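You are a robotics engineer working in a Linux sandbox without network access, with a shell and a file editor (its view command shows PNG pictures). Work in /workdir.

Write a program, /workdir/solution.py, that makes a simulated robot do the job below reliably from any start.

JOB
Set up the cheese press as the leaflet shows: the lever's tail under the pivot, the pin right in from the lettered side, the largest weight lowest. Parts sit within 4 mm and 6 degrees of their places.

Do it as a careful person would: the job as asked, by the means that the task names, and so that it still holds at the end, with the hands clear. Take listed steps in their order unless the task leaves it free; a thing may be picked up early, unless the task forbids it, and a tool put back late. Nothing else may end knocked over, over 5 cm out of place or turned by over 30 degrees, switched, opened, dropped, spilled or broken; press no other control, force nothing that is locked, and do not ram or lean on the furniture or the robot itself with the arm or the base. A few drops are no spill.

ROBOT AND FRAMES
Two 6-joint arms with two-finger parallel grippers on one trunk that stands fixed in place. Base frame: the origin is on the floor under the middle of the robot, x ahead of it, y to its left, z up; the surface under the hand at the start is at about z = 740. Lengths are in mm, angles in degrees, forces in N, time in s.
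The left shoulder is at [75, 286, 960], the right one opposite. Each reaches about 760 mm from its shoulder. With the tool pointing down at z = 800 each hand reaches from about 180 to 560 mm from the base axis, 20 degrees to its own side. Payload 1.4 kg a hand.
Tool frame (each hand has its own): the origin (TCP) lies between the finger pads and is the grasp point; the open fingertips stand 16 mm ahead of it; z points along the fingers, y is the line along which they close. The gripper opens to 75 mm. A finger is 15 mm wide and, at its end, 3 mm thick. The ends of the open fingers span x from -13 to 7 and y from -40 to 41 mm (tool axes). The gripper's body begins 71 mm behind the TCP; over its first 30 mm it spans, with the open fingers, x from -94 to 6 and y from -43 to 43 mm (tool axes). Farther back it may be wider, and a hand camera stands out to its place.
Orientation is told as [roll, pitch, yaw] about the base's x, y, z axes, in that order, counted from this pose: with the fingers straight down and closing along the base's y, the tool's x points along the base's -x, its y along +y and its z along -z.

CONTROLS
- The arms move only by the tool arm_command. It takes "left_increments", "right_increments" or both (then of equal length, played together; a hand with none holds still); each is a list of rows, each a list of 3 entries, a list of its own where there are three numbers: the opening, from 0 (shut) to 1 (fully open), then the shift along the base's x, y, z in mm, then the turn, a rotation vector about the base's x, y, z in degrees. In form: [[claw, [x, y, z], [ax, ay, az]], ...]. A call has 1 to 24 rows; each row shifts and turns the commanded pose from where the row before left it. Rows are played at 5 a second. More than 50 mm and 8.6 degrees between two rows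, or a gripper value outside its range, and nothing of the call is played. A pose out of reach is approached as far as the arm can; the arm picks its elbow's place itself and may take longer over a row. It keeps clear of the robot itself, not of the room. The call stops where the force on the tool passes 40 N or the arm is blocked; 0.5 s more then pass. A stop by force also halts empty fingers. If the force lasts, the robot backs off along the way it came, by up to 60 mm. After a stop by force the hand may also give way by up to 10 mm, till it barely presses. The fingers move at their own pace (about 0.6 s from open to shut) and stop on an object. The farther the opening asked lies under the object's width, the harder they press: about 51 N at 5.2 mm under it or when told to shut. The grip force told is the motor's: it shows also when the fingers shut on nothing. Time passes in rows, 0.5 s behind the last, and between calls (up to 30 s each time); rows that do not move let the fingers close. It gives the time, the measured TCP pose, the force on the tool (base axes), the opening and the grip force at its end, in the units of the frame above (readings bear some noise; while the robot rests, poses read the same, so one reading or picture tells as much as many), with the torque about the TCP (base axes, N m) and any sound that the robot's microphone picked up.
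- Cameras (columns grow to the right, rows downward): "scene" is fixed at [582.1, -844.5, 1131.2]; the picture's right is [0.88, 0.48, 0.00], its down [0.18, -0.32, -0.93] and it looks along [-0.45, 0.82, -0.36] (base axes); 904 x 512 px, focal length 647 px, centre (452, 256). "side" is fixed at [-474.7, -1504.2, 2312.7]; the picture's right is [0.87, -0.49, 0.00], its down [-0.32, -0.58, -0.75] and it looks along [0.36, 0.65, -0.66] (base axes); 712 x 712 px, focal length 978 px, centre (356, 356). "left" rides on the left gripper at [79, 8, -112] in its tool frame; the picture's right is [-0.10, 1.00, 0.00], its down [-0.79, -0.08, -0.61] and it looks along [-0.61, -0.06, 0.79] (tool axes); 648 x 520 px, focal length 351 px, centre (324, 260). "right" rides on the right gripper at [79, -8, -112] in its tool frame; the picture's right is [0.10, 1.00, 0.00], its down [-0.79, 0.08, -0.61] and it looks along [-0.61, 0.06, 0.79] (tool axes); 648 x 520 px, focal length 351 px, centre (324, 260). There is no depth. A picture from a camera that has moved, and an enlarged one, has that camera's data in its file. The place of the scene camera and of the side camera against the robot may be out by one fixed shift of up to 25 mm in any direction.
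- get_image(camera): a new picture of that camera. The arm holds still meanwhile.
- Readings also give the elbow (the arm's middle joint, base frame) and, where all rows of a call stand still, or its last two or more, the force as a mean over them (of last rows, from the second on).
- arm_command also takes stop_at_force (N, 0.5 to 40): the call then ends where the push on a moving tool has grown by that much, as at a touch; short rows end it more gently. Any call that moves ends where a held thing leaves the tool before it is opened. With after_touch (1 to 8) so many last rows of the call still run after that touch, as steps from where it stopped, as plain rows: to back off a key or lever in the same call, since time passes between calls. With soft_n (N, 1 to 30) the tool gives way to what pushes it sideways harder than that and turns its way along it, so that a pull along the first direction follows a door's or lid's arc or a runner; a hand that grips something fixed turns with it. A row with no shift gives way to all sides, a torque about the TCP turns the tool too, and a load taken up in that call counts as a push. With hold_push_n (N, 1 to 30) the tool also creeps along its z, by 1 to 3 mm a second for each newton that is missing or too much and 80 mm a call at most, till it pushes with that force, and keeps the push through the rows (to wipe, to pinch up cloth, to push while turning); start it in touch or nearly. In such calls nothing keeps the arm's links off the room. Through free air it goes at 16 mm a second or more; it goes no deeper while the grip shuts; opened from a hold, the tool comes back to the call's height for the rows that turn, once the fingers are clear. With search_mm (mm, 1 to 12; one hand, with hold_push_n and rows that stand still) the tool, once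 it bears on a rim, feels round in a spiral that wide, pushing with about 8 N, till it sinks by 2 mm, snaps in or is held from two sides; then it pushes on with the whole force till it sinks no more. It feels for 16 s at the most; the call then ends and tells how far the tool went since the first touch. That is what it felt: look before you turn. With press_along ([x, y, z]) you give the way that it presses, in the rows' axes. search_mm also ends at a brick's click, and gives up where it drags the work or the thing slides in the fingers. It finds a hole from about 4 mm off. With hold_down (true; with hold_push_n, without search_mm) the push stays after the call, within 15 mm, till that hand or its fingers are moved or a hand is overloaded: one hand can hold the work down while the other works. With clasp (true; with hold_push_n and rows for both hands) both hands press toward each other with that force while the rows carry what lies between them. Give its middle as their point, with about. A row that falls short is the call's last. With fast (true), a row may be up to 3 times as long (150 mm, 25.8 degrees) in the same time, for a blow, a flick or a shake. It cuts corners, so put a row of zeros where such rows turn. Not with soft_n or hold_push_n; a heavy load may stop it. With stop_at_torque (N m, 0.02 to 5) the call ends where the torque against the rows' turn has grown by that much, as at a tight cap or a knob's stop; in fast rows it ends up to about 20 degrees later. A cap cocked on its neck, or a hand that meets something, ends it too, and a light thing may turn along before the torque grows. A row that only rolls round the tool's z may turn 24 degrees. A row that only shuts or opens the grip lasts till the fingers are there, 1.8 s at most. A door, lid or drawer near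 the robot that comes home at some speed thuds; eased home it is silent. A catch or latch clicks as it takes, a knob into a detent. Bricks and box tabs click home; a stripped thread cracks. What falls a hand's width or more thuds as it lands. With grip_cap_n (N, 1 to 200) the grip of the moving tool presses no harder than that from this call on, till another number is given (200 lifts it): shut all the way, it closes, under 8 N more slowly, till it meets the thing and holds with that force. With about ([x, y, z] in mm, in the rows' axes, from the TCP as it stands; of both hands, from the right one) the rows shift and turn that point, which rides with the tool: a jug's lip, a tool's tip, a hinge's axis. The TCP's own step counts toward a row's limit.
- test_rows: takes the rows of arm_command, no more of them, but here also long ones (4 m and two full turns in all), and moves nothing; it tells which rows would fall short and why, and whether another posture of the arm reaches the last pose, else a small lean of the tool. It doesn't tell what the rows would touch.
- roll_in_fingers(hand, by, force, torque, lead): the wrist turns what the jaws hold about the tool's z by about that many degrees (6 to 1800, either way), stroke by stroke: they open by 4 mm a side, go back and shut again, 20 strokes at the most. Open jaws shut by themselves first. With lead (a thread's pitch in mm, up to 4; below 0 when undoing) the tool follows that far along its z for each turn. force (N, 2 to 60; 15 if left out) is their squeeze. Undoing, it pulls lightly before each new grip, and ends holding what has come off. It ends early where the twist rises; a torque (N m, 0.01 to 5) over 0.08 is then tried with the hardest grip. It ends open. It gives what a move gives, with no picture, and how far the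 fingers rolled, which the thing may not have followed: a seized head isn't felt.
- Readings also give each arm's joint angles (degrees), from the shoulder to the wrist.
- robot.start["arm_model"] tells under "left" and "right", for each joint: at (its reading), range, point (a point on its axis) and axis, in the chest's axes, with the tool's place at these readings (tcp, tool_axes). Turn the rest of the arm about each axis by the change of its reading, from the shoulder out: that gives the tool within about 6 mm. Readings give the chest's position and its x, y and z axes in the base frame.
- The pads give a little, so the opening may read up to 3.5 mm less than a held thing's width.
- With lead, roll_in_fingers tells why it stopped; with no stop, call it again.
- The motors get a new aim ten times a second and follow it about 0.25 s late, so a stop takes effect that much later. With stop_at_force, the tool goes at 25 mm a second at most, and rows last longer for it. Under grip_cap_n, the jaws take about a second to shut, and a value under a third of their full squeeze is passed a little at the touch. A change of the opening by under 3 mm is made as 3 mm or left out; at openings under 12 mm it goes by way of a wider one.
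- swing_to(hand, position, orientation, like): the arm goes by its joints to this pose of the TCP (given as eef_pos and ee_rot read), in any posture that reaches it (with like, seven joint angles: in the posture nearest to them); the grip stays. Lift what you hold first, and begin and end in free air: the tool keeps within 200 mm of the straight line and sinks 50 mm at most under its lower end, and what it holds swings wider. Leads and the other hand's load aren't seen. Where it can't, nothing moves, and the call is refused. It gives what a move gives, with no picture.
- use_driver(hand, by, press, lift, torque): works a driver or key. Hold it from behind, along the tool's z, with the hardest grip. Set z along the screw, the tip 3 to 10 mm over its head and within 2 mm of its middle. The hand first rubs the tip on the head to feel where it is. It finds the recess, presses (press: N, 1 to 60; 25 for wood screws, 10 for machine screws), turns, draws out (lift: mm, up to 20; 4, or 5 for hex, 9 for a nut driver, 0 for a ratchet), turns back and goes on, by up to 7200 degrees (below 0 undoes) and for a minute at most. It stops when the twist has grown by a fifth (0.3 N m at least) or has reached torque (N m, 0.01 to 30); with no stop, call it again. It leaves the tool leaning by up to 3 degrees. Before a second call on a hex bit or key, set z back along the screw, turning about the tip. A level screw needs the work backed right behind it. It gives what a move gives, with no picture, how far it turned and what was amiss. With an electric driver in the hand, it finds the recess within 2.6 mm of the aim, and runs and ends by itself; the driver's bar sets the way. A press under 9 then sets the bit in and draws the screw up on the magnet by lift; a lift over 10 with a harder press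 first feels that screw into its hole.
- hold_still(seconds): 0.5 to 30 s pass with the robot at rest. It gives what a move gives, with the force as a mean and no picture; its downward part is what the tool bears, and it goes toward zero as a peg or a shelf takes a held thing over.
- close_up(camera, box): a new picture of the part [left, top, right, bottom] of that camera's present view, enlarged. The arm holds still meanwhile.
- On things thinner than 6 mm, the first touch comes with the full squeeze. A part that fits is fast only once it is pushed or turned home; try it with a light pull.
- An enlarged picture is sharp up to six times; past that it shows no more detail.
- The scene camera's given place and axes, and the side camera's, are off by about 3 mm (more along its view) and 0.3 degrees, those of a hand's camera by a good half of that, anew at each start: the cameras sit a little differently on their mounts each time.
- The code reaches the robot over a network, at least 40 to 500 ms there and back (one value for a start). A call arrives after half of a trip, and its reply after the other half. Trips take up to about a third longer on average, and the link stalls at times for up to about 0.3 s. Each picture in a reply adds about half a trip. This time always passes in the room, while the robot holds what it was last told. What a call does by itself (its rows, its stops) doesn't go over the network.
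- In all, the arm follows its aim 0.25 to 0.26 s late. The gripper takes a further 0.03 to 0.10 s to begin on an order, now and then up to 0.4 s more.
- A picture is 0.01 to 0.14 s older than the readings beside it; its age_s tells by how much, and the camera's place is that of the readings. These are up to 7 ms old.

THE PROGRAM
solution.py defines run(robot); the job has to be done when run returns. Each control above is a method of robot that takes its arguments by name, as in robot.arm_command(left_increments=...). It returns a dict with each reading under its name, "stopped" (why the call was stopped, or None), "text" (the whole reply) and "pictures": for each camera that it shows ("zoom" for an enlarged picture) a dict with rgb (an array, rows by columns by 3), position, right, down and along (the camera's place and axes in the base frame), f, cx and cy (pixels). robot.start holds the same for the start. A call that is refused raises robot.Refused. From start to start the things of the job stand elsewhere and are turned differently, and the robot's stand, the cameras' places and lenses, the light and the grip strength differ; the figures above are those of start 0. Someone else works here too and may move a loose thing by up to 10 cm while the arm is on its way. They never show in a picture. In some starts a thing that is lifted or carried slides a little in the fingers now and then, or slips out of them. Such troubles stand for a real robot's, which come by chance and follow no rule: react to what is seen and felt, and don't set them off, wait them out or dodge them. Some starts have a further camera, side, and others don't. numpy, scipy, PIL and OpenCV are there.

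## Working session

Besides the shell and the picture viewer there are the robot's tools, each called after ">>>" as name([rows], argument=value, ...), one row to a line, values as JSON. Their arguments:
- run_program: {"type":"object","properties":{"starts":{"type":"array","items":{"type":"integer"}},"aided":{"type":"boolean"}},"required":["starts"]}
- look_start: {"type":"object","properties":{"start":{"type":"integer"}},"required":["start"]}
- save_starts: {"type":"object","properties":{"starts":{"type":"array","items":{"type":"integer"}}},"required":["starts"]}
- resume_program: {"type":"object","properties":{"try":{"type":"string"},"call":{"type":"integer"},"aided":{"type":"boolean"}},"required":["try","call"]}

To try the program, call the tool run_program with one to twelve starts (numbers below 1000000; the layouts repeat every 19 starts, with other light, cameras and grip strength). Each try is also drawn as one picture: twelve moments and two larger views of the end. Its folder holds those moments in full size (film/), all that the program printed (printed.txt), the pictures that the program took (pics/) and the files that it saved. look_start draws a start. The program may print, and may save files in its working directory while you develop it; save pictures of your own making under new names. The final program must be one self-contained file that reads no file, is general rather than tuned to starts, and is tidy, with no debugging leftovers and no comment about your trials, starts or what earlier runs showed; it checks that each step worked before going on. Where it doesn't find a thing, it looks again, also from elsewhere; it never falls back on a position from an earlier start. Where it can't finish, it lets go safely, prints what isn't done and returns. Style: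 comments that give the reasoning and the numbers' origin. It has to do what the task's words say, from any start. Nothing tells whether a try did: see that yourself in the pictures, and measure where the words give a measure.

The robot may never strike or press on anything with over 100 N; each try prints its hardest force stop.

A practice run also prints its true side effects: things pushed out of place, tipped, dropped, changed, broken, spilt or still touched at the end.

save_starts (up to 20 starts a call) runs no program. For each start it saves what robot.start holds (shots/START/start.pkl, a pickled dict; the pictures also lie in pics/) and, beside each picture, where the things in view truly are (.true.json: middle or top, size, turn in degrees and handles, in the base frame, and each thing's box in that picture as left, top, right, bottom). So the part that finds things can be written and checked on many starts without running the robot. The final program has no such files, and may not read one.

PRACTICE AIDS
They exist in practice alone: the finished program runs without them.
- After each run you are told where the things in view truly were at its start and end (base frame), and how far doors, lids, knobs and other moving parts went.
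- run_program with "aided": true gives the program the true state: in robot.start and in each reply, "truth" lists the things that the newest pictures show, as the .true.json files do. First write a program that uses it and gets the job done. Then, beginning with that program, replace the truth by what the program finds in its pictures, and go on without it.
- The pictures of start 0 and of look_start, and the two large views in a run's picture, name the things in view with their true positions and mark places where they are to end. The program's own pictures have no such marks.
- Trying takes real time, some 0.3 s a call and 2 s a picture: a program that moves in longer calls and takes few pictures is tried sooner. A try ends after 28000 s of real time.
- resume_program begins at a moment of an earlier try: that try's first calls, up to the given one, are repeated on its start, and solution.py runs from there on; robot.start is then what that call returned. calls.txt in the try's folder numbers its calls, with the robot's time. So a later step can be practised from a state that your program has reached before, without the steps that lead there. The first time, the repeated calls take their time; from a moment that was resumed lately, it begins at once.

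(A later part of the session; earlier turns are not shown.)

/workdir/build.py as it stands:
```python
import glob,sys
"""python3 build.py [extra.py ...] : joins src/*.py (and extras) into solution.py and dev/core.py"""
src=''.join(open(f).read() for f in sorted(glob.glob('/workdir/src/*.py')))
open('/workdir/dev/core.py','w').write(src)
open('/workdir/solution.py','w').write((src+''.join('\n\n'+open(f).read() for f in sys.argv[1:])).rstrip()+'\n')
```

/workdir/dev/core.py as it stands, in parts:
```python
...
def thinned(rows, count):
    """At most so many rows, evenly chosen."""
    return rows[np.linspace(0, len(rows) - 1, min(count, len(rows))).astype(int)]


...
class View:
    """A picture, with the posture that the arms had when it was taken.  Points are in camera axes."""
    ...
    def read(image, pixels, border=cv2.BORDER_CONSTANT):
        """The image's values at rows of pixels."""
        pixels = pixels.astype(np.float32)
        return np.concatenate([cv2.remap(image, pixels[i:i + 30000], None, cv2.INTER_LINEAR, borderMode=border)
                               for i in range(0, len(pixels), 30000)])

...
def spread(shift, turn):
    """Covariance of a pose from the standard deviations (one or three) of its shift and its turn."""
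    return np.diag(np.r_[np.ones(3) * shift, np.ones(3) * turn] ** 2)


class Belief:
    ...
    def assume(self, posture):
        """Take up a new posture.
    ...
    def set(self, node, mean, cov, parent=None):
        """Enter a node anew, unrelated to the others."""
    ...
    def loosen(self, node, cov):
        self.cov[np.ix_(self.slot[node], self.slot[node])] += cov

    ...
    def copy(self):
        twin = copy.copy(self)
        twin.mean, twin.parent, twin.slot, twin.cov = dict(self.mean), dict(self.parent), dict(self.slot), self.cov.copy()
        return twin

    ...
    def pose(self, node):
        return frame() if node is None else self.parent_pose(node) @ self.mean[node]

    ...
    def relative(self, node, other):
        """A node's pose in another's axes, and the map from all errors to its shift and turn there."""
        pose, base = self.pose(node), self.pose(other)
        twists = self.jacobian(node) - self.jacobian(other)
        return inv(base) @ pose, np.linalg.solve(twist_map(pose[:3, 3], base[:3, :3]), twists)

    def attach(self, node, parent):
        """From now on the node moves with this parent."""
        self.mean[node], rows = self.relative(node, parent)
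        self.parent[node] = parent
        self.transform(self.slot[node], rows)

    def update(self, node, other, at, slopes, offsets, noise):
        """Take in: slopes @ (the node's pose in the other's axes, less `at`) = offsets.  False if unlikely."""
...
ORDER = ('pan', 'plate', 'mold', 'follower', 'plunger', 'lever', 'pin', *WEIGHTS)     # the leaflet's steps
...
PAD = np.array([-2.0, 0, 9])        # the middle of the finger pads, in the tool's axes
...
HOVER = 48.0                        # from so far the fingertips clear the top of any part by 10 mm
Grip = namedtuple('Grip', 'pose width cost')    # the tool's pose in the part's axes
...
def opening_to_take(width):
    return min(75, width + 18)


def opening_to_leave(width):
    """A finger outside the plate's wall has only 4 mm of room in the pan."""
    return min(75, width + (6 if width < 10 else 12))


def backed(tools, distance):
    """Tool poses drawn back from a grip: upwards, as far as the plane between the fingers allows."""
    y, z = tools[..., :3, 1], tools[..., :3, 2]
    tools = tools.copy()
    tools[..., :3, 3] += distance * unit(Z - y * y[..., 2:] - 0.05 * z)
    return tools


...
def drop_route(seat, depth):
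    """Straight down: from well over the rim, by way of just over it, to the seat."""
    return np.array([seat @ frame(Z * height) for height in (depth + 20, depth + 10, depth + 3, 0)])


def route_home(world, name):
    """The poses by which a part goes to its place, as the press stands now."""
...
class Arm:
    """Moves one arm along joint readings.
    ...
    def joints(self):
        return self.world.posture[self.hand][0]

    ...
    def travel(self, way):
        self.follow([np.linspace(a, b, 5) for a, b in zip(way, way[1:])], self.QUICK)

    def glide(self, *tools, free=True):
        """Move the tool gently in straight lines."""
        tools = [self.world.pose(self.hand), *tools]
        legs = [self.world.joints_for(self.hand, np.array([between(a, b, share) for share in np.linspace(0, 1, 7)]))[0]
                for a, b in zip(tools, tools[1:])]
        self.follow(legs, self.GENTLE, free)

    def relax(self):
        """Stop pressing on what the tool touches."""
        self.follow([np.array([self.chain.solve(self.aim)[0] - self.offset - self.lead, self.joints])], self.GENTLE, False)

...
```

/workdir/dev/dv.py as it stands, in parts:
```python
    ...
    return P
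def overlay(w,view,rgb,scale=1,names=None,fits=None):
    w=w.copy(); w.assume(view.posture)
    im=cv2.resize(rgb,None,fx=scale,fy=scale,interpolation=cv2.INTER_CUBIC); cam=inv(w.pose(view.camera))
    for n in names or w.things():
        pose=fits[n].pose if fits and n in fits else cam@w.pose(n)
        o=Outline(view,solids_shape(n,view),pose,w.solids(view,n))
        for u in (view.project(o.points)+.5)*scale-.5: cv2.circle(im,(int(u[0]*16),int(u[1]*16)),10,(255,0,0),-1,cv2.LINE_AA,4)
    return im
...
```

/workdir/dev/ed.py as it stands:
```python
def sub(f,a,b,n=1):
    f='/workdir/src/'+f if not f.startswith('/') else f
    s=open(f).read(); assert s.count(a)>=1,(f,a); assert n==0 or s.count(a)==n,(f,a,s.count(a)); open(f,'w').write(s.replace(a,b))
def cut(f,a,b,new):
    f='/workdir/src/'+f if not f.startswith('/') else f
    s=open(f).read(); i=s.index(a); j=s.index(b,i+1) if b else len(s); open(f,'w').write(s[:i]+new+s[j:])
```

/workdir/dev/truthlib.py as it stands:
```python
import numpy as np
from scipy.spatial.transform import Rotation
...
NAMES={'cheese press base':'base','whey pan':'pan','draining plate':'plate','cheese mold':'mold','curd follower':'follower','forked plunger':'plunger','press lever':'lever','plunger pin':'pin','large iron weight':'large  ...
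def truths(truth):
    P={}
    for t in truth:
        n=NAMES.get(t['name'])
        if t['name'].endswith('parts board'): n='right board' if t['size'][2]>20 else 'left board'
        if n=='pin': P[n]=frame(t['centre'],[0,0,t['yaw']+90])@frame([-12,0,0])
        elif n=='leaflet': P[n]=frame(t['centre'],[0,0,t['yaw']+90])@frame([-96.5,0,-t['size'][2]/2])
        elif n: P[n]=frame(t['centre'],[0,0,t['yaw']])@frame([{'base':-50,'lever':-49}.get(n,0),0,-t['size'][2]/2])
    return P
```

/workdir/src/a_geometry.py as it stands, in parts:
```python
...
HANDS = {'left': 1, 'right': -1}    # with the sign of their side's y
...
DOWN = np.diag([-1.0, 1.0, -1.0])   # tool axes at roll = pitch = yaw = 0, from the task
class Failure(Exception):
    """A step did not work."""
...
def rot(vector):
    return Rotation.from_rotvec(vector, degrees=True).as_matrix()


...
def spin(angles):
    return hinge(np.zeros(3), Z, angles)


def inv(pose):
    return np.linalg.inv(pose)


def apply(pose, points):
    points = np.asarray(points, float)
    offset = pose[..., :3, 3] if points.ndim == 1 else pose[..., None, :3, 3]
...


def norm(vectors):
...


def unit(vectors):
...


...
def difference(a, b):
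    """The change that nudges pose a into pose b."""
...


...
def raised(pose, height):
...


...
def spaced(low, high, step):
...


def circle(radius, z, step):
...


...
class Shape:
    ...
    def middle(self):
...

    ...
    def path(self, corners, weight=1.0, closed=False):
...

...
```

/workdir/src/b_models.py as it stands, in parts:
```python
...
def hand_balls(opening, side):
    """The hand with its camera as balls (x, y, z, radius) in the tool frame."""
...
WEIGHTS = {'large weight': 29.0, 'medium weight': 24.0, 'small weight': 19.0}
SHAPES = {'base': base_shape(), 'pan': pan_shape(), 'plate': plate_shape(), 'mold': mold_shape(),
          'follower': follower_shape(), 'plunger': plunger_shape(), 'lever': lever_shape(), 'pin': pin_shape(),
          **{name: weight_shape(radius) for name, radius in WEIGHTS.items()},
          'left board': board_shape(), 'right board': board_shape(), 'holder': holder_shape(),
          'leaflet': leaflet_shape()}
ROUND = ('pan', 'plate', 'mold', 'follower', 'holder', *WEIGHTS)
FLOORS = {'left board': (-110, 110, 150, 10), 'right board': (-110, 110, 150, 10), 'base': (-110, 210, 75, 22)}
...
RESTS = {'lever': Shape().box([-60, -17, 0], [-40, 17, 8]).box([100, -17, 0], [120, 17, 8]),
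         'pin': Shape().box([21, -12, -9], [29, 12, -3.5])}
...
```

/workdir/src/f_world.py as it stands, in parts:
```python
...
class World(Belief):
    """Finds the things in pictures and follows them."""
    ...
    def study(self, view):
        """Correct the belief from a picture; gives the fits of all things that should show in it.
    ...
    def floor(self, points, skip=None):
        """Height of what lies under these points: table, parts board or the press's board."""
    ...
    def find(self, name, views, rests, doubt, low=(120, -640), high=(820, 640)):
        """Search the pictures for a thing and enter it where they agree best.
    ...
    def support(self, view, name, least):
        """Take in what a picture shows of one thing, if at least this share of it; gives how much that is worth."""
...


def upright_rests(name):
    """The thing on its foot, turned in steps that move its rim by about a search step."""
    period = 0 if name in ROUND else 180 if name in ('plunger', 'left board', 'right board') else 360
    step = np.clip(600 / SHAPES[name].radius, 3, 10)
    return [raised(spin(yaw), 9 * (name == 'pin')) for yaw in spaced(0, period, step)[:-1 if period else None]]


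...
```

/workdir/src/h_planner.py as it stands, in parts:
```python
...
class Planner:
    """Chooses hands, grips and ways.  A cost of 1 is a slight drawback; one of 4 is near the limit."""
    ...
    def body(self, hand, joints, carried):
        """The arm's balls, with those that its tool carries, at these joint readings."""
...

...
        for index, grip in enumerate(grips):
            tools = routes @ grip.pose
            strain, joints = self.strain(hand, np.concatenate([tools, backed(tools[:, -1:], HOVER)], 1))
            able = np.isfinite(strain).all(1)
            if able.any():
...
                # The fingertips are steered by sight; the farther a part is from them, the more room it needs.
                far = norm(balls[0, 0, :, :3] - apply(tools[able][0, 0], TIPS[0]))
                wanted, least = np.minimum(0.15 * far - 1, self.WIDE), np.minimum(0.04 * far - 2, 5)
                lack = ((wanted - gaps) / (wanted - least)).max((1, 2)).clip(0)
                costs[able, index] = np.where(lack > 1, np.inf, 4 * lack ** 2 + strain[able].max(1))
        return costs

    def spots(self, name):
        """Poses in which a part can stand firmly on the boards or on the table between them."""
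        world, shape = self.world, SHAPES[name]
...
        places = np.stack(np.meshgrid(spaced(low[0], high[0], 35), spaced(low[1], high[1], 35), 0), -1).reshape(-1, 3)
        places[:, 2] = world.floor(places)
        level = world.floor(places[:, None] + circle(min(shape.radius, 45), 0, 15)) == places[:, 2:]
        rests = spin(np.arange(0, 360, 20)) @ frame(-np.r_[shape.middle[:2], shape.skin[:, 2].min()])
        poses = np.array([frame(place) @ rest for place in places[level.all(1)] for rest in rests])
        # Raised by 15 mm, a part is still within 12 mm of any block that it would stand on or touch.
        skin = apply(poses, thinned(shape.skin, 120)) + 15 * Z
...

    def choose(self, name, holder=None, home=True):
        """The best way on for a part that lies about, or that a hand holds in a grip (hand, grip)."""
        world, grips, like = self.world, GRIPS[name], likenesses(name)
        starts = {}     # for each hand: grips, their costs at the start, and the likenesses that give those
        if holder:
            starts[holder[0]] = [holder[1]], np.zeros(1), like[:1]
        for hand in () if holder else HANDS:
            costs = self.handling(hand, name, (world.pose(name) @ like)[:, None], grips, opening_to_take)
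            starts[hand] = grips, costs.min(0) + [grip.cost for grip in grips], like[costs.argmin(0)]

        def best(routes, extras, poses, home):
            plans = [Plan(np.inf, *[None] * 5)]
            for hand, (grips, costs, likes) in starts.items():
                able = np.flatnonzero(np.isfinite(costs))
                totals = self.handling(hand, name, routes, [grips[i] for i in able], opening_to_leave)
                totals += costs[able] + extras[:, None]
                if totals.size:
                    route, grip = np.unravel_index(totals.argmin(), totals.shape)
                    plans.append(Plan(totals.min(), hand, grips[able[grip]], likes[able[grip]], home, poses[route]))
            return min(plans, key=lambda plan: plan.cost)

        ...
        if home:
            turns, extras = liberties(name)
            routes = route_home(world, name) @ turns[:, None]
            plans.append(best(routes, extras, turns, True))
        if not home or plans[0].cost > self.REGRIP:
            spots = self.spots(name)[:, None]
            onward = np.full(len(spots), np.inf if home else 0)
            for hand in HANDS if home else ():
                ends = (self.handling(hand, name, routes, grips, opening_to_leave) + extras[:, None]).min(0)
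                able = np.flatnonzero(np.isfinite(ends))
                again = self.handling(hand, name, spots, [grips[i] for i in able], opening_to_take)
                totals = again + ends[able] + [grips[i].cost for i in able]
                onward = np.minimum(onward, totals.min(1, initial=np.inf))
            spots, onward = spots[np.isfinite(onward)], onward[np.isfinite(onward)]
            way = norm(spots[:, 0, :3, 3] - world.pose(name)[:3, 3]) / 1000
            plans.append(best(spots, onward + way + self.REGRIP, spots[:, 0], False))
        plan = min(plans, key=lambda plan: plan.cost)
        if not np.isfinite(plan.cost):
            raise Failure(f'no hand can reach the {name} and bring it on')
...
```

```bash
cd /workdir/dev; python3 - <<'E'
from ed import *
sub('h_planner.py','''    def handling(self, hand, routes, grips, opening, skip):
        """The cost of each route (r, s, 4, 4) in each grip, with the move to or from its last pose."""
        costs, obstacles = np.full((len(routes), len(grips)), np.inf), self.obstacles(skip)
        for index, grip in enumerate(grips):
            tools = routes @ grip.pose
''','''    def handling(self, hand, name, routes, grips, opening):
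        """The cost of each route (r, s, 4, 4) of a part in each grip, with the move to or from its last pose."""
        costs, obstacles = np.full((len(routes), len(grips)), np.inf), self.obstacles(name)
        for index, grip in enumerate(grips):
            tools = routes @ grip.pose
''')
sub('h_planner.py','''                balls = self.body(hand, joints[able], hand_balls(opening(grip.width), HANDS[hand]))
''','''                carried = hand_balls(opening(grip.width), HANDS[hand])
                balls = self.body(hand, joints[able], carried)
                gaps = self.gaps(balls, obstacles)
                if opening is opening_to_take:
                    own = SHAPES[name].distance(apply(grip.pose, carried[:, :3])) - carried[:, 3]
                    gaps[..., -len(own):] = np.minimum(gaps[..., -len(own):], own + 5)
''')
sub('h_planner.py',"((wanted - self.gaps(balls, obstacles)) / (wanted - least))","((wanted - gaps) / (wanted - least))")
sub('h_planner.py',"self.handling(hand, (world.pose(name) @ like)[:, None], grips, opening_to_take, None)","self.handling(hand, name, (world.pose(name) @ like)[:, None], grips, opening_to_take)")
sub('h_planner.py',"self.handling(hand, routes, [grips[i] for i in able], opening_to_leave, name)","self.handling(hand, name, routes, [grips[i] for i in able], opening_to_leave)")
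sub('h_planner.py',"self.handling(hand, routes, grips, opening_to_leave, name)","self.handling(hand, name, routes, grips, opening_to_leave)")
sub('h_planner.py',"self.handling(hand, spots, [grips[i] for i in able], opening_to_take, name)","self.handling(hand, name, spots, [grips[i] for i in able], opening_to_take)")
cut('h_planner.py','''        corners = np.vstack([apply(world.pose(floor)''','''    def choose(''','''        covered = np.vstack([apply(world.pose(floor), SHAPES[floor].skin) for floor in FLOORS if floor in world.mean])
        low, high = covered.min(0) + 25, covered.max(0) - 25
        places = np.stack(np.meshgrid(spaced(low[0], high[0], 35), spaced(low[1], high[1], 35), 0), -1).reshape(-1, 3)
        places[:, 2] = world.floor(places)
        level = world.floor(places[:, None] + circle(min(shape.radius, 45), 0, 15)) == places[:, 2:]
        rests = spin(np.arange(0, 360, 20)) @ frame(-np.r_[shape.middle[:2], shape.skin[:, 2].min()])
        poses = np.array([frame(place) @ rest for place in places[level.all(1)] for rest in rests])
        # Raised by 15 mm, a part is still within 12 mm of any block that it would stand on or touch.
        skin = apply(poses, thinned(shape.skin, 120)) + 15 * Z
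        bounds = ConvexHull(covered[:, :2]).equations
        within = (skin[..., :2] @ bounds[:, :2].T + bounds[:, 2]).max((1, 2)) < -5
        return poses[within & (self.gaps(np.insert(skin, 3, 0, -1), self.obstacles(name)).min(1) > 12)]

''')
cut('f_world.py','def upright_rests',None,'''def upright_rests(name):
    """The thing on its foot, turned in steps that move its rim by about a search step."""
    period = 0 if name in ROUND else 180 if name in ('plunger', 'left board', 'right board') else 360
    step = np.clip(600 / SHAPES[name].radius, 3, 10)
    return [raised(spin(yaw), 9 * (name == 'pin')) for yaw in spaced(0, period, step)[:-1 if period else None]]


def tilted_rests(name):
    """A round thing with one side on something: a board's edge, a peg or another part."""
    poses = [spin(yaw) @ frame(turn=tilt * X) for tilt in (12, 24, 36) for yaw in range(0, 360, 30)]
    return [raised(pose, -apply(pose, SHAPES[name].skin)[:, 2].min() - 4) for pose in poses]


''')
E
cd ..; cat > src/j_job.py <<'E'
# ----------------------------------------------------------------------------------------- the job

class Job:
    # Tool poses (x, y, z, lean, yaw) from which the left hand sees its half of the table; the right hand
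    # takes their mirror images.  They pass over the press's post and short of the leaflet.
    LOOKOUTS = [(330, 300, 1020, 15, 0), (400, 440, 1005, 0, -75), (440, 290, 1000, 0, -90), (400, 150, 1000, 0, -100)]
    PARKING = (260, 430, 1000, 0, 0)

    def __init__(self, robot):
        self.robot, self.world = robot, World(robot.start)
        self.planner = Planner(self.world)
        self.arms = {hand: Arm(robot, self.world, hand) for hand in HANDS}
        self.parked, self.done = set(), []

    # Looking

    def picture(self, camera):
        return View(camera, self.robot.get_image(camera=camera)['pictures'][camera], self.world.posture)

    def go_to(self, hand, tool, opening, load=None):
        for other in HANDS.keys() - self.parked - {hand}:
            self.park(other)
        self.parked.discard(hand)
        way = self.planner.way(hand, tool, opening, load)
        self.arms[hand].opening = 0 if load else opening
        self.arms[hand].travel(way)

    @staticmethod
    def lookout(hand, x, y, z, lean, yaw):
        return frame([x, HANDS[hand] * y, z], rot(HANDS[hand] * yaw * Z) @ rot(-lean * Y) @ DOWN)

    def park(self, hand):
        if hand not in self.parked:
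            way = self.planner.way(hand, self.lookout(hand, *self.PARKING), 75)
            self.arms[hand].opening = 75
            self.arms[hand].travel(way)
            self.parked.add(hand)

    def survey(self):
        """Look over the table with both hands, and find everything on it."""
        world, views = self.world, {hand: [] for hand in HANDS}
        for hand in reversed(HANDS):
            for lookout in self.LOOKOUTS:
                self.go_to(hand, self.lookout(hand, *lookout), 75)
                views[hand].append(self.picture(hand))
                world.support(views[hand][-1], hand, 0)     # the fingers tell how the camera sits
        self.park('left')
        left, right = views['left'] + views['right'], views['right'] + views['left']
        scene, now = self.picture('scene'), world.posture
        # Large plain things come first and put the arms right.  Then the boards tell where the rest can lie.
        stages = [((8, 3), [('mold', right), ('follower', right), ('pan', left), ('plate', left), ('lever', left)]),
                  ((0.5, 0.1), [('base', right[3::-1] + left[:4]), ('right board', right[:4]), ('left board', left[:4])]),
                  ((2, 2), [(name, right) for name in (*WEIGHTS, 'pin', 'plunger', 'holder')]),
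                  ((0.5, 0.1), [('leaflet', [scene] + left[::-1])])]
        for doubt, searches in stages:
            for name, pictures in searches:
                half = {'right board': {'high': (820, 0)}, 'left board': {'low': (120, 0)}}.get(name, {})
                if not world.find(name, pictures, upright_rests(name), doubt, **half) and name in ROUND:
                    world.find(name, pictures, tilted_rests(name), (6, 7))
            for view in right + [scene]:
                world.study(view)
        world.assume(now)
        self.planner.fixtures += [(shape, world.pose(name)) for name, shape in RESTS.items() if name in world.mean]

    def look(self, hand, *names):
        """Take a picture with a hand's camera; gives the fits.  These things may have shifted a little."""
        for name in names:
            self.world.loosen(name, spread(0.3, 0.3))
        self.view = self.picture(hand)
        return self.world.study(self.view)

    def seen(self, fits, name, shift=6, turn=8):
        """Whether the last picture shows the thing, if need be somewhat off its place."""
        if name in fits and fits[name].taken:
            return True
        twin = self.world.copy()
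        twin.loosen(name, spread(shift, turn))
        if not twin.support(self.view, name, 0.1):
            return False
        vars(self.world).update(vars(twin))
        return True

    def find_near(self, name, views):
        """Search round the place where a thing was: someone may have moved it by 100 mm."""
        place = self.world.pose(name)[:2, 3]
        doubt = (0.5, 0.1) if name in FLOORS else (2, 2)
        return (self.world.find(name, views, upright_rests(name), doubt, place - 150, place + 150) or
                name in ROUND and self.world.find(name, views, tilted_rests(name), (6, 7), place - 150, place + 150))

    def search(self, name):
        """Look for a thing from all lookouts."""
        world = self.world
        for hand in sorted(HANDS, key=lambda hand: -HANDS[hand] * (world.pose(name)[1, 3] if name in world.mean else 0)):
            views = []
            for lookout in self.LOOKOUTS:
                self.go_to(hand, self.lookout(hand, *lookout), 75)
                self.look(hand)
                views.append(self.view)
            now, doubt = world.posture, (0.5, 0.1) if name in FLOORS else (2, 2)
            found = (world.find(name, views, upright_rests(name), doubt) or
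                     name in ROUND and world.find(name, views, tilted_rests(name), (6, 7)))
            world.assume(now)
            if found:
                return
        raise Failure(f'the {name} is nowhere to be seen')

    # Handling

    def take(self, name, plan):
        """Grip a part and lift it."""
        world, hand, grip, arm = self.world, plan.hand, plan.grip, self.arms[plan.hand]
        world.mean[name] = world.mean[name] @ plan.likeness
        self.go_to(hand, backed(world.pose(name) @ grip.pose, HOVER), opening_to_take(grip.width))
        for distance in (HOVER, 22, 0, 0):
            if not self.seen(self.look(hand, name), name):
                if distance < HOVER:
                    arm.glide(backed(world.pose(hand), HOVER - distance))
                    self.look(hand)
                if not self.find_near(name, [self.view]):
                    self.search(name)
                raise Failure(f'the {name} has moved')
            tool = world.pose(name) @ grip.pose
            if distance == HOVER:
                arm.glide(backed(tool, 22))
            elif distance or norm(world.pose(hand)[:3, 3] - tool[:3, 3]) > 1.2:
                arm.glide(tool)
            else:
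                break
        width = arm.grip(0)
        world.attach(name, hand)
        world.loosen(name, spread(1.5, 2.5))
        arm.glide(backed(world.pose(hand), HOVER))
        if abs(width - grip.width + 1) > 5 or not self.seen(self.look(hand, name), name):
            raise Failure(f'the {name} did not come with the fingers')

    def tool_for(self, name, hand, pose):
        """Where the tool has to be for the part that it holds to have this pose."""
        return pose @ inv(self.world.relative(name, hand)[0])

    def miss(self, name, pose):
        """How the part would have to move, in its own axes, to have this pose."""
        return difference(frame(), inv(self.world.pose(name)) @ pose)

    def watch(self, name, hand):
        """Look at the held part and at where it is to go."""
        fits = self.look(hand, name, *self.done[-1:])
        if not self.seen(fits, name):
            raise Failure(f'the {name} has slipped')
        return fits

    def bring(self, name, plan):
        """Carry the held part to its place, or to where it is to be put down, and let go."""
        world, hand, arm = self.world, plan.hand, self.arms[plan.hand]

        def route():
            return route_home(world, name) @ plan.pose if plan.home else drop_route(plan.pose, 5)[[0, 2, 3]]

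        self.go_to(hand, self.tool_for(name, hand, route()[0]), plan.grip.width, name)
        self.watch(name, hand)
        last = len(route()) - 1
        for stage in range(1, last):
            for _ in range(4):
                arm.glide(self.tool_for(name, hand, route()[stage]))
                self.watch(name, hand)
                ahead = unit(self.miss(name, route()[stage + 1])[:3] - self.miss(name, route()[stage])[:3])
                miss = self.miss(name, route()[stage])
                if stage == 1 and plan.home or norm(np.cross(miss[:3], ahead)) < 0.6:
                    break
        for push in (1.5, 3, 5):
            seat = route()[-1]
            ahead = X if name == 'pin' and plan.home else -Z
            arm.glide(self.tool_for(name, hand, seat @ frame(push * ahead)), free=False)
            self.watch(name, hand)
            if self.miss(name, route()[-1])[:3] @ ahead < 1.2:
                break
        else:
            arm.glide(self.tool_for(name, hand, route()[-2]))
            raise Failure(f'the {name} does not go in')
        arm.relax()
        arm.grip(opening_to_leave(plan.grip.width))
        world.attach(name, 'base' if plan.home else None)
        world.loosen(name, spread(0.8, 1.5))
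        arm.glide(backed(world.pose(hand), HOVER))
        if not self.seen(self.look(hand, name, *self.done[-1:]), name):
            raise Failure(f'the {name} is not where it was left')

    def install(self, name):
        world = self.world
        for _ in range(8):
            try:
                if name not in world.mean:
                    self.search(name)
                hand = world.parent[name]
                if hand in HANDS:
                    grip = Grip(world.relative(hand, name)[0], self.width, 0)
                    plan = self.planner.choose(name, (hand, grip))
                    self.bring(name, plan)
                    if plan.home:
                        self.done.append(name)
                        return
                else:
                    plan = self.planner.choose(name)
                    self.width = plan.grip.width
                    self.take(name, plan)
            except Failure as trouble:
                print(f'{name}: {trouble}')
                if 'moved' not in str(trouble):
                    raise
        raise Failure(f'the {name} would not go to its place')


def run(robot):
    job = Job(robot)
    try:
        job.survey()
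        for name in ORDER:
            job.install(name)
    except Failure as trouble:
        print(f'Not done: {", ".join(name for name in ORDER if name not in job.done)} ({trouble})')
        return
    for hand in HANDS:
        job.park(hand)
E
cat > dev/hooks.py <<'E'
# ---- development hooks (not part of the final program)
import pickle as _pk, time as _tm, sys as _sy
_sy.path.insert(0, '/workdir/dev')
from truthlib import truths as _truths
np.set_printoptions(suppress=True, precision=1, linewidth=200)
_LOG = open('log.txt', 'w'); _REC = open('rec.pkl', 'wb'); _T0 = _tm.time(); _S = {'t': 0, 'n': 0, 'truth': {}, 'pic': None, 'calls': 0}
def _log(*a): print('%4.0f %5.1f c%d' % (_tm.time() - _T0, _S['t'], _S['calls']), *a, file=_LOG, flush=True)
def _rec(*a): _pk.dump(a, _REC); _REC.flush()
class _Robot:
    def __init__(s, r): s.r = r; s.start = r.start; s.Refused = r.Refused; _rec('start', {k: v for k, v in r.start.items()})
    def __getattr__(s, k):
        def call(**kw):
            rep = getattr(s.r, k)(**kw); _S['t'] = rep.get('t', _S['t']); _S['calls'] += 1
            if 'truth' in rep: _S['truth'].update(_truths(rep['truth']))
            if rep.get('pictures'):
                p = dict(list(rep['pictures'].values())[0]); p['rgb'] = cv2.imencode('.png', p['rgb'])[1]; _S['n'] += 1
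                _rec('pic', _S['n'], kw, p, dict(_S['truth']))
            else:
                _rec('call', k, kw, {a: b for a, b in rep.items() if a not in ('pictures', 'truth')})
                if rep['stopped'] or any('out of reach' in a for a in rep): _log('STOP', rep['text'][:600].replace('\n', ' | '))
            _S['rep'] = rep if not rep.get('pictures') else _S.get('rep')
            return rep
        return call
def _state(w): return {k: getattr(w, k) for k in ('mean', 'parent', 'slot', 'cov', 'posture')}
def _wrap(cls, name, before=None, after=None):
    f = getattr(cls, name)
    def g(s, *a, **k):
        x = before(s, *a, **k) if before else None
        try: r = f(s, *a, **k)
        except Failure as e: _log('FAIL in', name, e); raise
        if after: after(s, r, x, *a, **k)
        return r
    setattr(cls, name, g)
def _short(n): return n.split()[0][:5] + ('B' if 'board' in n else '')
_wrap(Job, 'look', lambda s, *a: _rec('state', _S['n'] + 1, _state(s.world), a),
      lambda s, r, x, *a: _log('look#%d' % _S['n'], a[0][0], ' '.join(f"{_short(n)}:{f.quality:.2f}{'' if f.taken else '!'}" for n, f in r.items())))
_wrap(Job, 'miss', None, None)
def _after_watch(s, r, x, name, hand):
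    try:
        seat = route_home(s.world, name)[-1]; p = s.world.pose(name); d = difference(frame(), inv(seat) @ p)
        if name in ROUND: d[3:] = np.r_[np.degrees(np.cross(Z, (inv(seat) @ p)[:3, 2]))[:2], 0]
        T = _S['truth']; tr = ''
        if name in T and 'base' in T: tr = 'truth-base %s est-base %s' % ((inv(T['base']) @ T[name])[:3, 3], s.world.relative(name, 'base')[0][:3, 3])
        _log('   vs seat', d, tr, 'F', _S['rep'].get(hand + '_wrist_force'))
    except Exception as e: _log('hook', repr(e))
_wrap(Job, 'watch', None, _after_watch)
def _after_follow(s, r, x, legs, pace, free=True):
    e = s.joints - legs[-1][-1]; d = difference(s.chain.tool(legs[-1][-1]), s.chain.tool(s.joints))
    _rec('move', s.hand, legs[0][0], legs[-1][-1], s.joints, x, (s.offset, s.lead), free, pace)
    _log(' move', s.hand[0], 'dq', legs[-1][-1] - legs[0][0], 'err mm', d[:3], 'q', np.array2string(e, precision=2), '' if free else 'touch')
_wrap(Arm, 'follow', lambda s, *a, **k: (s.offset, s.lead), _after_follow)
_wrap(Arm, 'grip', None, lambda s, r, x, o: _log(' grip', o, '->', r))
_wrap(Planner, 'choose', None, lambda s, p, x, n, *a, **k: _log('PLAN', n, p.hand, 'cost %.1f' % p.cost, 'home' if p.home else 'down %s' % p.pose[:3, 3], 'pad', apply(p.grip.pose, PAD), 'lean %.0f' % np.degrees(np.arcsin(-p.grip.pose[2, 0]))))
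_wrap(Planner, 'way', None, None)
_wrap(World, 'find', None, lambda s, r, x, n, *a, **k: _log('find', n, r, s.pose(n)[:3, 3] if r else '', _S['truth'][n][:3, 3] if n in _S['truth'] else ''))
_wrap(Job, 'take', lambda s, n, p: _log('== take', n), lambda s, r, x, n, p: _log('   in hand off', difference(frame(), s.world.relative(n, p.hand)[0] @ p.grip.pose)))
_wrap(Job, 'bring', lambda s, n, p: _log('== bring', n), lambda s, r, x, n, p: _after_watch(s, r, x, n, p.hand))
_run = run
def run(robot):
    try: _run(_Robot(robot))
    finally: _log('END')
E
python3 - <<'E'
s=open('/workdir/dev/dv.py').read()
a=s.index('NAMES='); b=s.index('def overlay')
open('/workdir/dev/truthlib.py','w').write('import numpy as np\nfrom scipy.spatial.transform import Rotation\ndef frame(p=(0,0,0),t=(0,0,0)):\n    T=np.eye(4); T[:3,:3]=Rotation.from_rotvec(t,degrees=True).as_matrix(); T[:3,3]=p; return T\n'+s[a:b])
E
python3 build.py dev/hooks.py; cd dev; export OMP_NUM_THREADS=1; python3 t35.py 4 12 > /tmp/a.txt 2>&1 & python3 t35.py 6 18 3 > /tmp/b.txt 2>&1; wait; cat /tmp/a.txt /tmp/b.txt
```

```text
4 y176 26s panL 0.2/-15/z821 plateL 0.3/-15/z826 moldR 0.1/-0/z873 folloR 0.3/-15/z893 plungR 1.4/24/z927 leverL 7.7/-0/z955 DOWN[321.   9. 762.] y-80 leverR 0.2/12/z971 pinR 8.4/-0/z817 DOWN[ 364. -337.  759.] y-100 pinR 1.4/36/z942 largeR 0.7/12/z990 mediuR 0.4/12/z1000 smallR 0.4/24/z990
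12 y-87 6s panL 0.1/-0/z952 plateL 0.1/12/z993 moldL 0.9/36/z873 folloR 1.5/48/z935 plungR 3.5/48/z925 lever: FAIL pinR 1.8/48/z963 largeR 1.3/36/z1017 mediuR 1.0/36/z997 smallR 0.9/36/z989
6 y-169 32s panL 0.0/-0/z820 plateL 0.0/-0/z825 moldR 0.6/24/z896 folloR 0.9/36/z892 plungR 4.1/36/z956 leverL 7.4/-0/z824 DOWN[364. 347. 750.] y-100 leverL 0.3/12/z971 pinR 7.9/-0/z817 DOWN[442. -71. 749.] y0 pinL 0.6/24/z943 largeR 0.8/24/z990 mediuR 0.6/24/z1013 smallR 0.4/24/z990
18 y-100 26s panL 0.0/-0/z974 plateL 0.1/-0/z1024 moldL 0.0/-0/z873 folloL 0.5/24/z893 plungR 0.9/36/z934 leverL 0.1/12/z971 pinR 7.7/-15/z818 DOWN[ 287. -145.  759.] y-60 pinL 0.4/12/z965 largeR 0.7/12/z990 mediuR 0.4/12/z990 smallR 0.2/12/z995
3 y-5 8s panL 0.1/12/z821 plateL 0.4/24/z848 moldR 0.1/-0/z873 folloR 0.1/-0/z892 plungR 1.6/36/z926 leverL 12.5/12/z825 DOWN[427.  80. 740.] y-20 leverR 5.1/36/z970 pinR 0.4/12/z899 largeR 2.0/48/z1010 mediuR 1.7/48/z1012 smallR 1.6/48/z1010
```

>>> run_program(starts=[9,5], aided=true)

```text
start 9: the program ran to its end; ended at 372 s after 170 calls; force stops 0; side effects: press plunger is still touched; picture: runs/009_start9/film.png
truly, at the start (base frame, mm): cheese press base middle [430.0, -45.0, 832.0], turned -87.0 degrees; whey pan middle [322.0, 238.0, 759.0], turned -91.0 degrees; draining plate middle [477.0, 236.0, 760.0], turned -91.0 degrees; cheese mold middle [320.0, -310.0, 784.0], turned -90.0 degrees; curd follower middle [435.0, -305.0, 768.0], turned -90.0 degrees; forked plunger middle [528.0, -335.0, 788.0], turned 19.0 degrees; press lever middle [398.0, 352.0, 787.0], turned -1.0 degrees; plunger pin middle [307.0, -417.0, 759.0], turned -90.0 degrees; large iron weight middle [385.0, -417.0, 757.0], turned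 -90.0 degrees; medium iron weight middle [457.0, -404.0, 757.0], turned 77.0 degrees; small iron weight middle [528.0, -413.0, 757.0], turned -94.0 degrees; cheese press parts board middle [398.0, 267.0, 749.0], turned -91.0 degrees; cheese press parts board middle [405.0, -355.0, 752.0], turned -90.0 degrees
truly, at the end (base frame, mm): cheese press base middle [430.0, -45.0, 832.0], turned -87.0 degrees; whey pan middle [426.0, 6.0, 771.0], turned -48.0 degrees; draining plate middle [426.0, 6.0, 776.0], turned 168.0 degrees; cheese mold middle [427.0, 6.0, 805.0], turned 54.0 degrees; curd follower middle [427.0, 5.0, 834.0], turned -72.0 degrees; forked plunger middle [427.0, 3.0, 889.0], turned 93.0 degrees; press lever middle [398.0, 352.0, 787.0], turned -1.0 degrees; plunger pin middle [307.0, -417.0, 759.0], turned -90.0 degrees; large iron weight middle [385.0, -417.0, 757.0], turned -90.0 degrees; medium iron weight middle [457.0, -404.0, 757.0], turned 77.0 degrees; small iron weight middle [528.0, -413.0, 757.0], turned -94.0 degrees; cheese press leaflet middle [684.0, -80.0, 873.0], turned -95.0 degrees; cheese press parts board middle [398.0, 267.0, 749.0], turned -91.0 degrees; cheese press parts board middle [405.0, -355.0, 752.0], turned -90.0 degrees
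plunger: the plunger does not go in
Not done: plunger, lever, pin, large weight, medium weight, small weight (the plunger does not go in)

start 5: the program ran to its end; ended at 157 s after 53 calls; force stops 0; side effects: press pan is still touched; picture: runs/009_start5/film.png
truly, at the start (base frame, mm): cheese press base middle [446.0, 40.0, 832.0], turned -1.0 degrees; whey pan middle [371.0, 383.0, 759.0], turned -93.0 degrees; draining plate middle [504.0, 275.0, 757.0], turned 174.0 degrees; cheese mold middle [325.0, -166.0, 784.0], turned -12.0 degrees; curd follower middle [485.0, -155.0, 768.0], turned -90.0 degrees; forked plunger middle [570.0, -155.0, 788.0], turned -90.0 degrees; press lever middle [451.0, 494.0, 787.0], turned -3.0 degrees; plunger pin middle [357.0, -267.0, 759.0], turned -90.0 degrees; large iron weight middle [435.0, -267.0, 757.0], turned -90.0 degrees; medium iron weight middle [505.0, -267.0, 757.0], turned -90.0 degrees; small iron weight middle [584.0, -277.0, 757.0], turned -49.0 degrees; cheese press parts board middle [455.0, -205.0, 752.0], turned -90.0 degrees; cheese press parts board middle [448.0, 409.0, 749.0], turned -93.0 degrees; blue t-shirt middle [635.0, -466.0, 768.0], its own corners (two of the hem, then the upper outer ends) [[572.0, -448.0, 742.0], [601.0, -535.0, 742.0], [631.0, -562.0, 741.0], [591.0, -383.0, 741.0]], the middle of its top edge [735.0, -487.0, 742.0], 20% lying open
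truly, at the end (base frame, mm): cheese press base middle [446.0, 40.0, 832.0], turned -1.0 degrees; whey pan middle [394.0, 42.0, 781.0], turned 58.0 degrees; draining plate middle [504.0, 275.0, 757.0], turned 174.0 degrees; cheese mold middle [325.0, -166.0, 784.0], turned -12.0 degrees; curd follower middle [485.0, -155.0, 768.0], turned -90.0 degrees; forked plunger middle [570.0, -155.0, 788.0], turned -90.0 degrees; press lever middle [451.0, 494.0, 787.0], turned -3.0 degrees; plunger pin middle [357.0, -267.0, 759.0], turned -90.0 degrees; large iron weight middle [435.0, -267.0, 757.0], turned -90.0 degrees; medium iron weight middle [505.0, -267.0, 757.0], turned -90.0 degrees; small iron weight middle [584.0, -277.0, 757.0], turned -49.0 degrees; cheese press parts board middle [455.0, -205.0, 752.0], turned -90.0 degrees; cheese press leaflet middle [725.0, 27.0, 873.0], turned -89.0 degrees; cheese press parts board middle [448.0, 409.0, 749.0], turned -93.0 degrees; blue t-shirt middle [635.0, -466.0, 768.0], its own corners (two of the hem, then the upper outer ends) [[572.0, -448.0, 742.0], [601.0, -535.0, 742.0], [631.0, -562.0, 741.0], [591.0, -383.0, 741.0]], the middle of its top edge [735.0, -487.0, 742.0], 20% lying open
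pan: the pan does not go in
Not done: pan, plate, mold, follower, plunger, lever, pin, large weight, medium weight, small weight (the pan does not go in)
```

```bash
cd /workdir/runs; grep -v -e ' find ' 009_start5/log.txt | tail -32 | cut -c1-210; echo; grep -A60 'PLAN plunger' 009_start9/log.txt | cut -c1-200 | head -50
```

```text
 142 103.4 c30  move l dq [-0.   4.1  0.9 -4.8 -0.1 -0. ] err mm [-0.2 -0.1  0.1] q [ 0.05 -0.25  0.31 -0.32  0.1   0.01] 
 143 103.4 c31 look#12 l pan:0.71 leftB:0.94 lever:0.90
 145 106.0 c32  grip 0 -> 3.2
 149 110.2 c33  move l dq [ 0.  -7.9 -3.4 11.3 -0.   0. ] err mm [ 0.5 -1.   1.3] q [ 0.25  0.06 -0.42  0.6  -0.   -0.07] 
 150 110.2 c34 look#13 l pan:0.72 leftB:0.95 lever:0.91
 150 110.2 c34    in hand off [-3.   0.8 -2.2 -0.7 -0.3 -0.2]
 151 110.2 c34 PLAN pan left cost 0.5 home pad [-3.1 59.6 11.2] lean -0
 151 110.2 c34 == bring pan
 180 135.2 c39  move l dq [  66.8   44.6  -73.1   28.7    0.2 -145. ] err mm [ 3.4  1.  -3.4] q [-0.18  0.85 -0.79 -0.2   0.51  0.45] 
 181 135.2 c40 look#14 l pan:0.71 base:0.85 rightB:0.84 follo:0.82 holde:0.84 mediu:0.81
 181 135.2 c40    vs seat [ 1.1 -0.3 23.8  1.1 -0.3  0. ] truth-base [ 0.  -0.9 44.5] est-base [ 1.1 -0.3 45.8] F [-5.1, 3.1, -0.6]
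 184 138.4 c41  move l dq [-0.3 -0.9  2.5 -2.1 -1.  -0.3] err mm [-1.3 -0.6 -0.4] q [-0.13 -0.3   0.54 -0.29 -0.82 -0.21] 
 185 138.4 c42 look#15 l pan:0.71 base:0.85 rightB:0.83 follo:0.84 mediu:0.75 holde:0.84
 185 138.4 c42    vs seat [-1.8 -0.2 17.8 -0.3  0.6  0. ] truth-base [-2.  -0.9 38.5] est-base [-1.8 -0.2 39.8] F [7.4, -5.9, -3.0]
 188 141.4 c43  move l dq [ 0.1  0.5  0.5 -1.2  0.6  0.2] err mm [-1.1 -2.1  1.4] q [ 0.26 -0.08 -0.19  0.18 -0.06  0.11] 
 189 141.4 c44 look#16 l pan:0.72 base:0.84 rightB:0.85 follo:0.83 mediu:0.76 holde:0.85
 189 141.4 c44    vs seat [-0.2 -0.8 14.1 -0.2 -0.1  0. ] truth-base [ 0.  -0.9 35.5] est-base [-0.2 -0.8 36.1] F [-0.8, 0.2, 0.4]
 192 144.3 c45  move l dq [-0.   0.3 -0.  -0.1  0.1 -0.2] err mm [ 0.9  1.9 -0.1] q [-0.24 -0.48  0.93 -0.7  -0.   -0.06] 
 193 144.3 c46 look#17 l pan:0.72 base:0.85 rightB:0.83 follo:0.85 mediu:0.69 holde:0.85
 193 144.3 c46    vs seat [ 0.   0.5 11.6  0.  -0.1  0. ] truth-base [-1.  -0.9 32.5] est-base [ 0.   0.5 33.6] F [-2.3, 1.4, -0.4]
 196 147.8 c47  move l dq [ 0.   1.1  0.9 -2.  -0.1  0. ] err mm [-2. -2.  2.] q [ 0.37  0.1  -0.62  0.81  0.1   0.07] touch
 197 147.8 c48 look#18 l pan:0.72 base:0.84 rightB:0.85 follo:0.85 mediu:0.72
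 197 147.8 c48    vs seat [-1.3 -0.6  1.6  0.2  0.3  0. ] truth-base [-1.  -0.9 22.5] est-base [-1.3 -0.6 23.6] F [-0.9, 0.5, 5.7]
 200 150.8 c49  move l dq [-0.1  0.   0.9 -1.3  0.  -0.2] err mm [-0.5  0.2  4.2] q [ 0.04 -0.31 -0.37  0.83  0.04  0.07] touch
 202 150.8 c50 look#19 l pan:0.73 base:0.85 rightB:0.83 follo:0.84 mediu:0.68
 202 150.8 c50    vs seat [-0.7 -0.3  1.4  0.1  0.1  0. ] truth-base [-1.  -0.9 22.5] est-base [-0.7 -0.3 23.4] F [2.9, -3.2, 9.6]
 205 153.8 c51  move l dq [-0.1  0.4  0.7 -1.2  0.  -0. ] err mm [-0.8 -0.2  5.6] q [ 0.13 -0.4  -0.51  1.09  0.15 -0.01] touch
 206 153.8 c52 look#20 l pan:0.73 base:0.85 rightB:0.84 follo:0.84 mediu:0.73
 206 153.8 c52    vs seat [-0.6 -0.3  1.3  0.1  0.2  0. ] truth-base [-1.  -0.9 22.5] est-base [-0.6 -0.3 23.3] F [-3.9, 2.4, 10.5]
 209 157.2 c53  move l dq [-0.1 -1.  -0.6  1.4  0.1  0.1] err mm [-0.4  0.9  1.2] q [ 0.07  0.42 -1.01  1.16  0.36  0.01] 
 209 157.2 c53 FAIL in bring the pan does not go in
 209 157.2 c53 END

 408 326.0 c146 PLAN plunger right cost 0.6 home pad [ 0.   0.  57.2] lean 24
 408 326.0 c146 == take plunger
 412 331.8 c147  move r dq [-44.7 -12.5  31.8 -30.8 -13.1 -43.8] err mm [-2.5 -0.5 -1.9] q [-0.06 -0.41  1.11 -0.71  0.14  0.24] 
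 413 331.8 c148 look#56 r plung:0.67 leafl:0.74 rightB:0.94 holde:0.80 base:0.75 small:0.84
 415 335.2 c149  move r dq [-0.   2.7  1.5 -4.1 -0.4 -0.3] err mm [ 0.3 -0.9  1. ] q [-0.08 -0.06 -0.12  0.1   0.05 -0.05] 
 417 335.2 c150 look#57 r plung:0.73 rightB:0.93 leafl:0.76 small:0.81 holde:0.77 base:0.73
 419 338.7 c151  move r dq [ 0.   2.4  1.7 -3.8 -0.2 -0.1] err mm [ 0.2  2.  -0.4] q [ 0.2  -0.09  0.33 -0.43 -0.15 -0.11] 
 420 338.7 c152 look#58 r plung:0.78 rightB:0.93 small:0.81 leafl:0.80 holde:0.78 base:0.72
 424 340.9 c153  grip 0 -> 33.5
 431 344.9 c154  move r dq [-0.  -4.3 -4.5  8.8 -0.  -0. ] err mm [ 0.9 -1.5  1.2] q [-0.15  0.21 -0.64  0.51  0.06  0.03] 
 433 344.9 c155 look#59 r plung:0.75 leafl:0.82 rightB:0.93 holde:0.80 base:0.75 small:0.80
 433 344.9 c155    in hand off [-0.2 -0.  -0.5  0.   0.3  0.1]
 433 344.9 c155 PLAN plunger right cost 0.1 home pad [-0.1 -0.  56.7] lean 24
 433 344.9 c155 == bring plunger
 447 353.9 c158  move r dq [ 41.8   3.3 -22.8  27.4 -10.7 -30.6] err mm [-1.6  0.4 -1.1] q [ 0.21  0.08  0.06  0.18  0.14 -0.04] 
 448 353.9 c159 look#60 r plung:0.73 mold:0.64 base:0.78 follo:0.69 leftB:0.78 leafl:0.94 pan:0.89 plate:0.75
 448 353.9 c159    vs seat [ 1.2 -1.6 42.4 -0.1 -0.8 -0.1] truth-base [  2.8  -3.5 129.5] est-base [  3.2  -2.8 129.4] F [7.3, 4.7, 0.9]
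 452 356.7 c160  move r dq [-0.3 -0.2  2.4 -2.6 -0.7 -0.2] err mm [ 2.1 -1.4  0.2] q [-0.29  0.2  -0.39  0.18 -0.01  0.  ] 
 453 356.7 c161 look#61 r plung:0.74 mold:0.67 base:0.77 follo:0.70 leftB:0.79 pan:0.89 leafl:0.94 plate:0.77
 453 356.7 c161    vs seat [-0.   0.3 34.4 -0.1 -0.   0. ] truth-base [  1.9  -1.5 121.5] est-base [  2.   -0.6 121.4] F [6.5, 4.7, 0.4]
 457 359.2 c162  move r dq [ 0.  -0.2  2.  -1.9  0.   0.1] err mm [-1.3  1.   0.2] q [ 0.2   0.12 -0.27  0.34  0.02  0.01] 
 459 359.2 c163 look#62 r plung:0.77 mold:0.68 base:0.76 leftB:0.79 follo:0.72 pan:0.89 leafl:0.94 plate:0.76
 459 359.2 c163    vs seat [-0.2 -0.4 26.9 -0.1 -0.1  0.2] truth-base [  1.8  -2.5 113.5] est-base [  1.8  -1.4 113.9] F [6.2, 3.2, 0.6]
 466 363.1 c164  move r dq [-0.1  0.5  5.7 -6.4 -0.1  0.1] err mm [ 0.  -0.6  1.2] q [-0.18 -0.16  0.05  0.04 -0.3   0.28] touch
 468 363.1 c165 look#63 r plung:0.76 mold:0.69 base:0.81 plate:0.73 leftB:0.75 follo:0.72 pan:0.90 leafl:0.92
 468 363.1 c165    vs seat [-0.7 -0.2  1.5 -0.1  0.3 -0.2] truth-base [ 1.9 -1.5 88.5] est-base [ 1.5 -1.3 88.5] F [2.9, 1.8, 9.8]
 473 365.8 c166  move r dq [ 0.1  0.2  0.6 -0.6  0.3 -0.2] err mm [0.4 0.6 3.7] q [-0.07 -0.54  0.15 -0.18 -0.26  0.2 ] touch
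 475 365.8 c167 look#64 r plung:0.72 mold:0.69 plate:0.74 leftB:0.75 pan:0.89 follo:0.68 base:0.81 leafl:0.92
 475 365.8 c167    vs seat [-1.2  0.1  1.5  0.2  0.7 -0.5] truth-base [ 1.9 -1.5 88.5] est-base [ 0.9 -0.7 88.5] F [2.3, 0.2, 12.9]
 481 368.5 c168  move r dq [ 0.1  0.8 -0.1 -0.1  0.3 -0.5] err mm [0.5 1.8 6.3] q [-0.01 -0.85  0.16 -0.34 -0.37  0.41] touch
 482 368.5 c169 look#65 r plung:0.76 mold:0.71 base:0.81 leftB:0.76 follo:0.69 plate:0.72 leafl:0.92 pan:0.90
 482 368.5 c169    vs seat [-1.6  0.4  1.6  0.5  0.8 -0.8] truth-base [ 0.9 -0.4 88.5] est-base [ 0.2 -0.  88.6] F [-5.6, -4.0, 8.2]
 489 372.0 c170  move r dq [ 0.   0.5 -6.8  7.5  0.3 -0.9] err mm [-0.5  0.4 -0.2] q [ 0.01 -0.46  0.88 -0.8  -0.16  0.12] 
 489 372.0 c170 FAIL in bring the plunger does not go in
 489 372.0 c170 END
```

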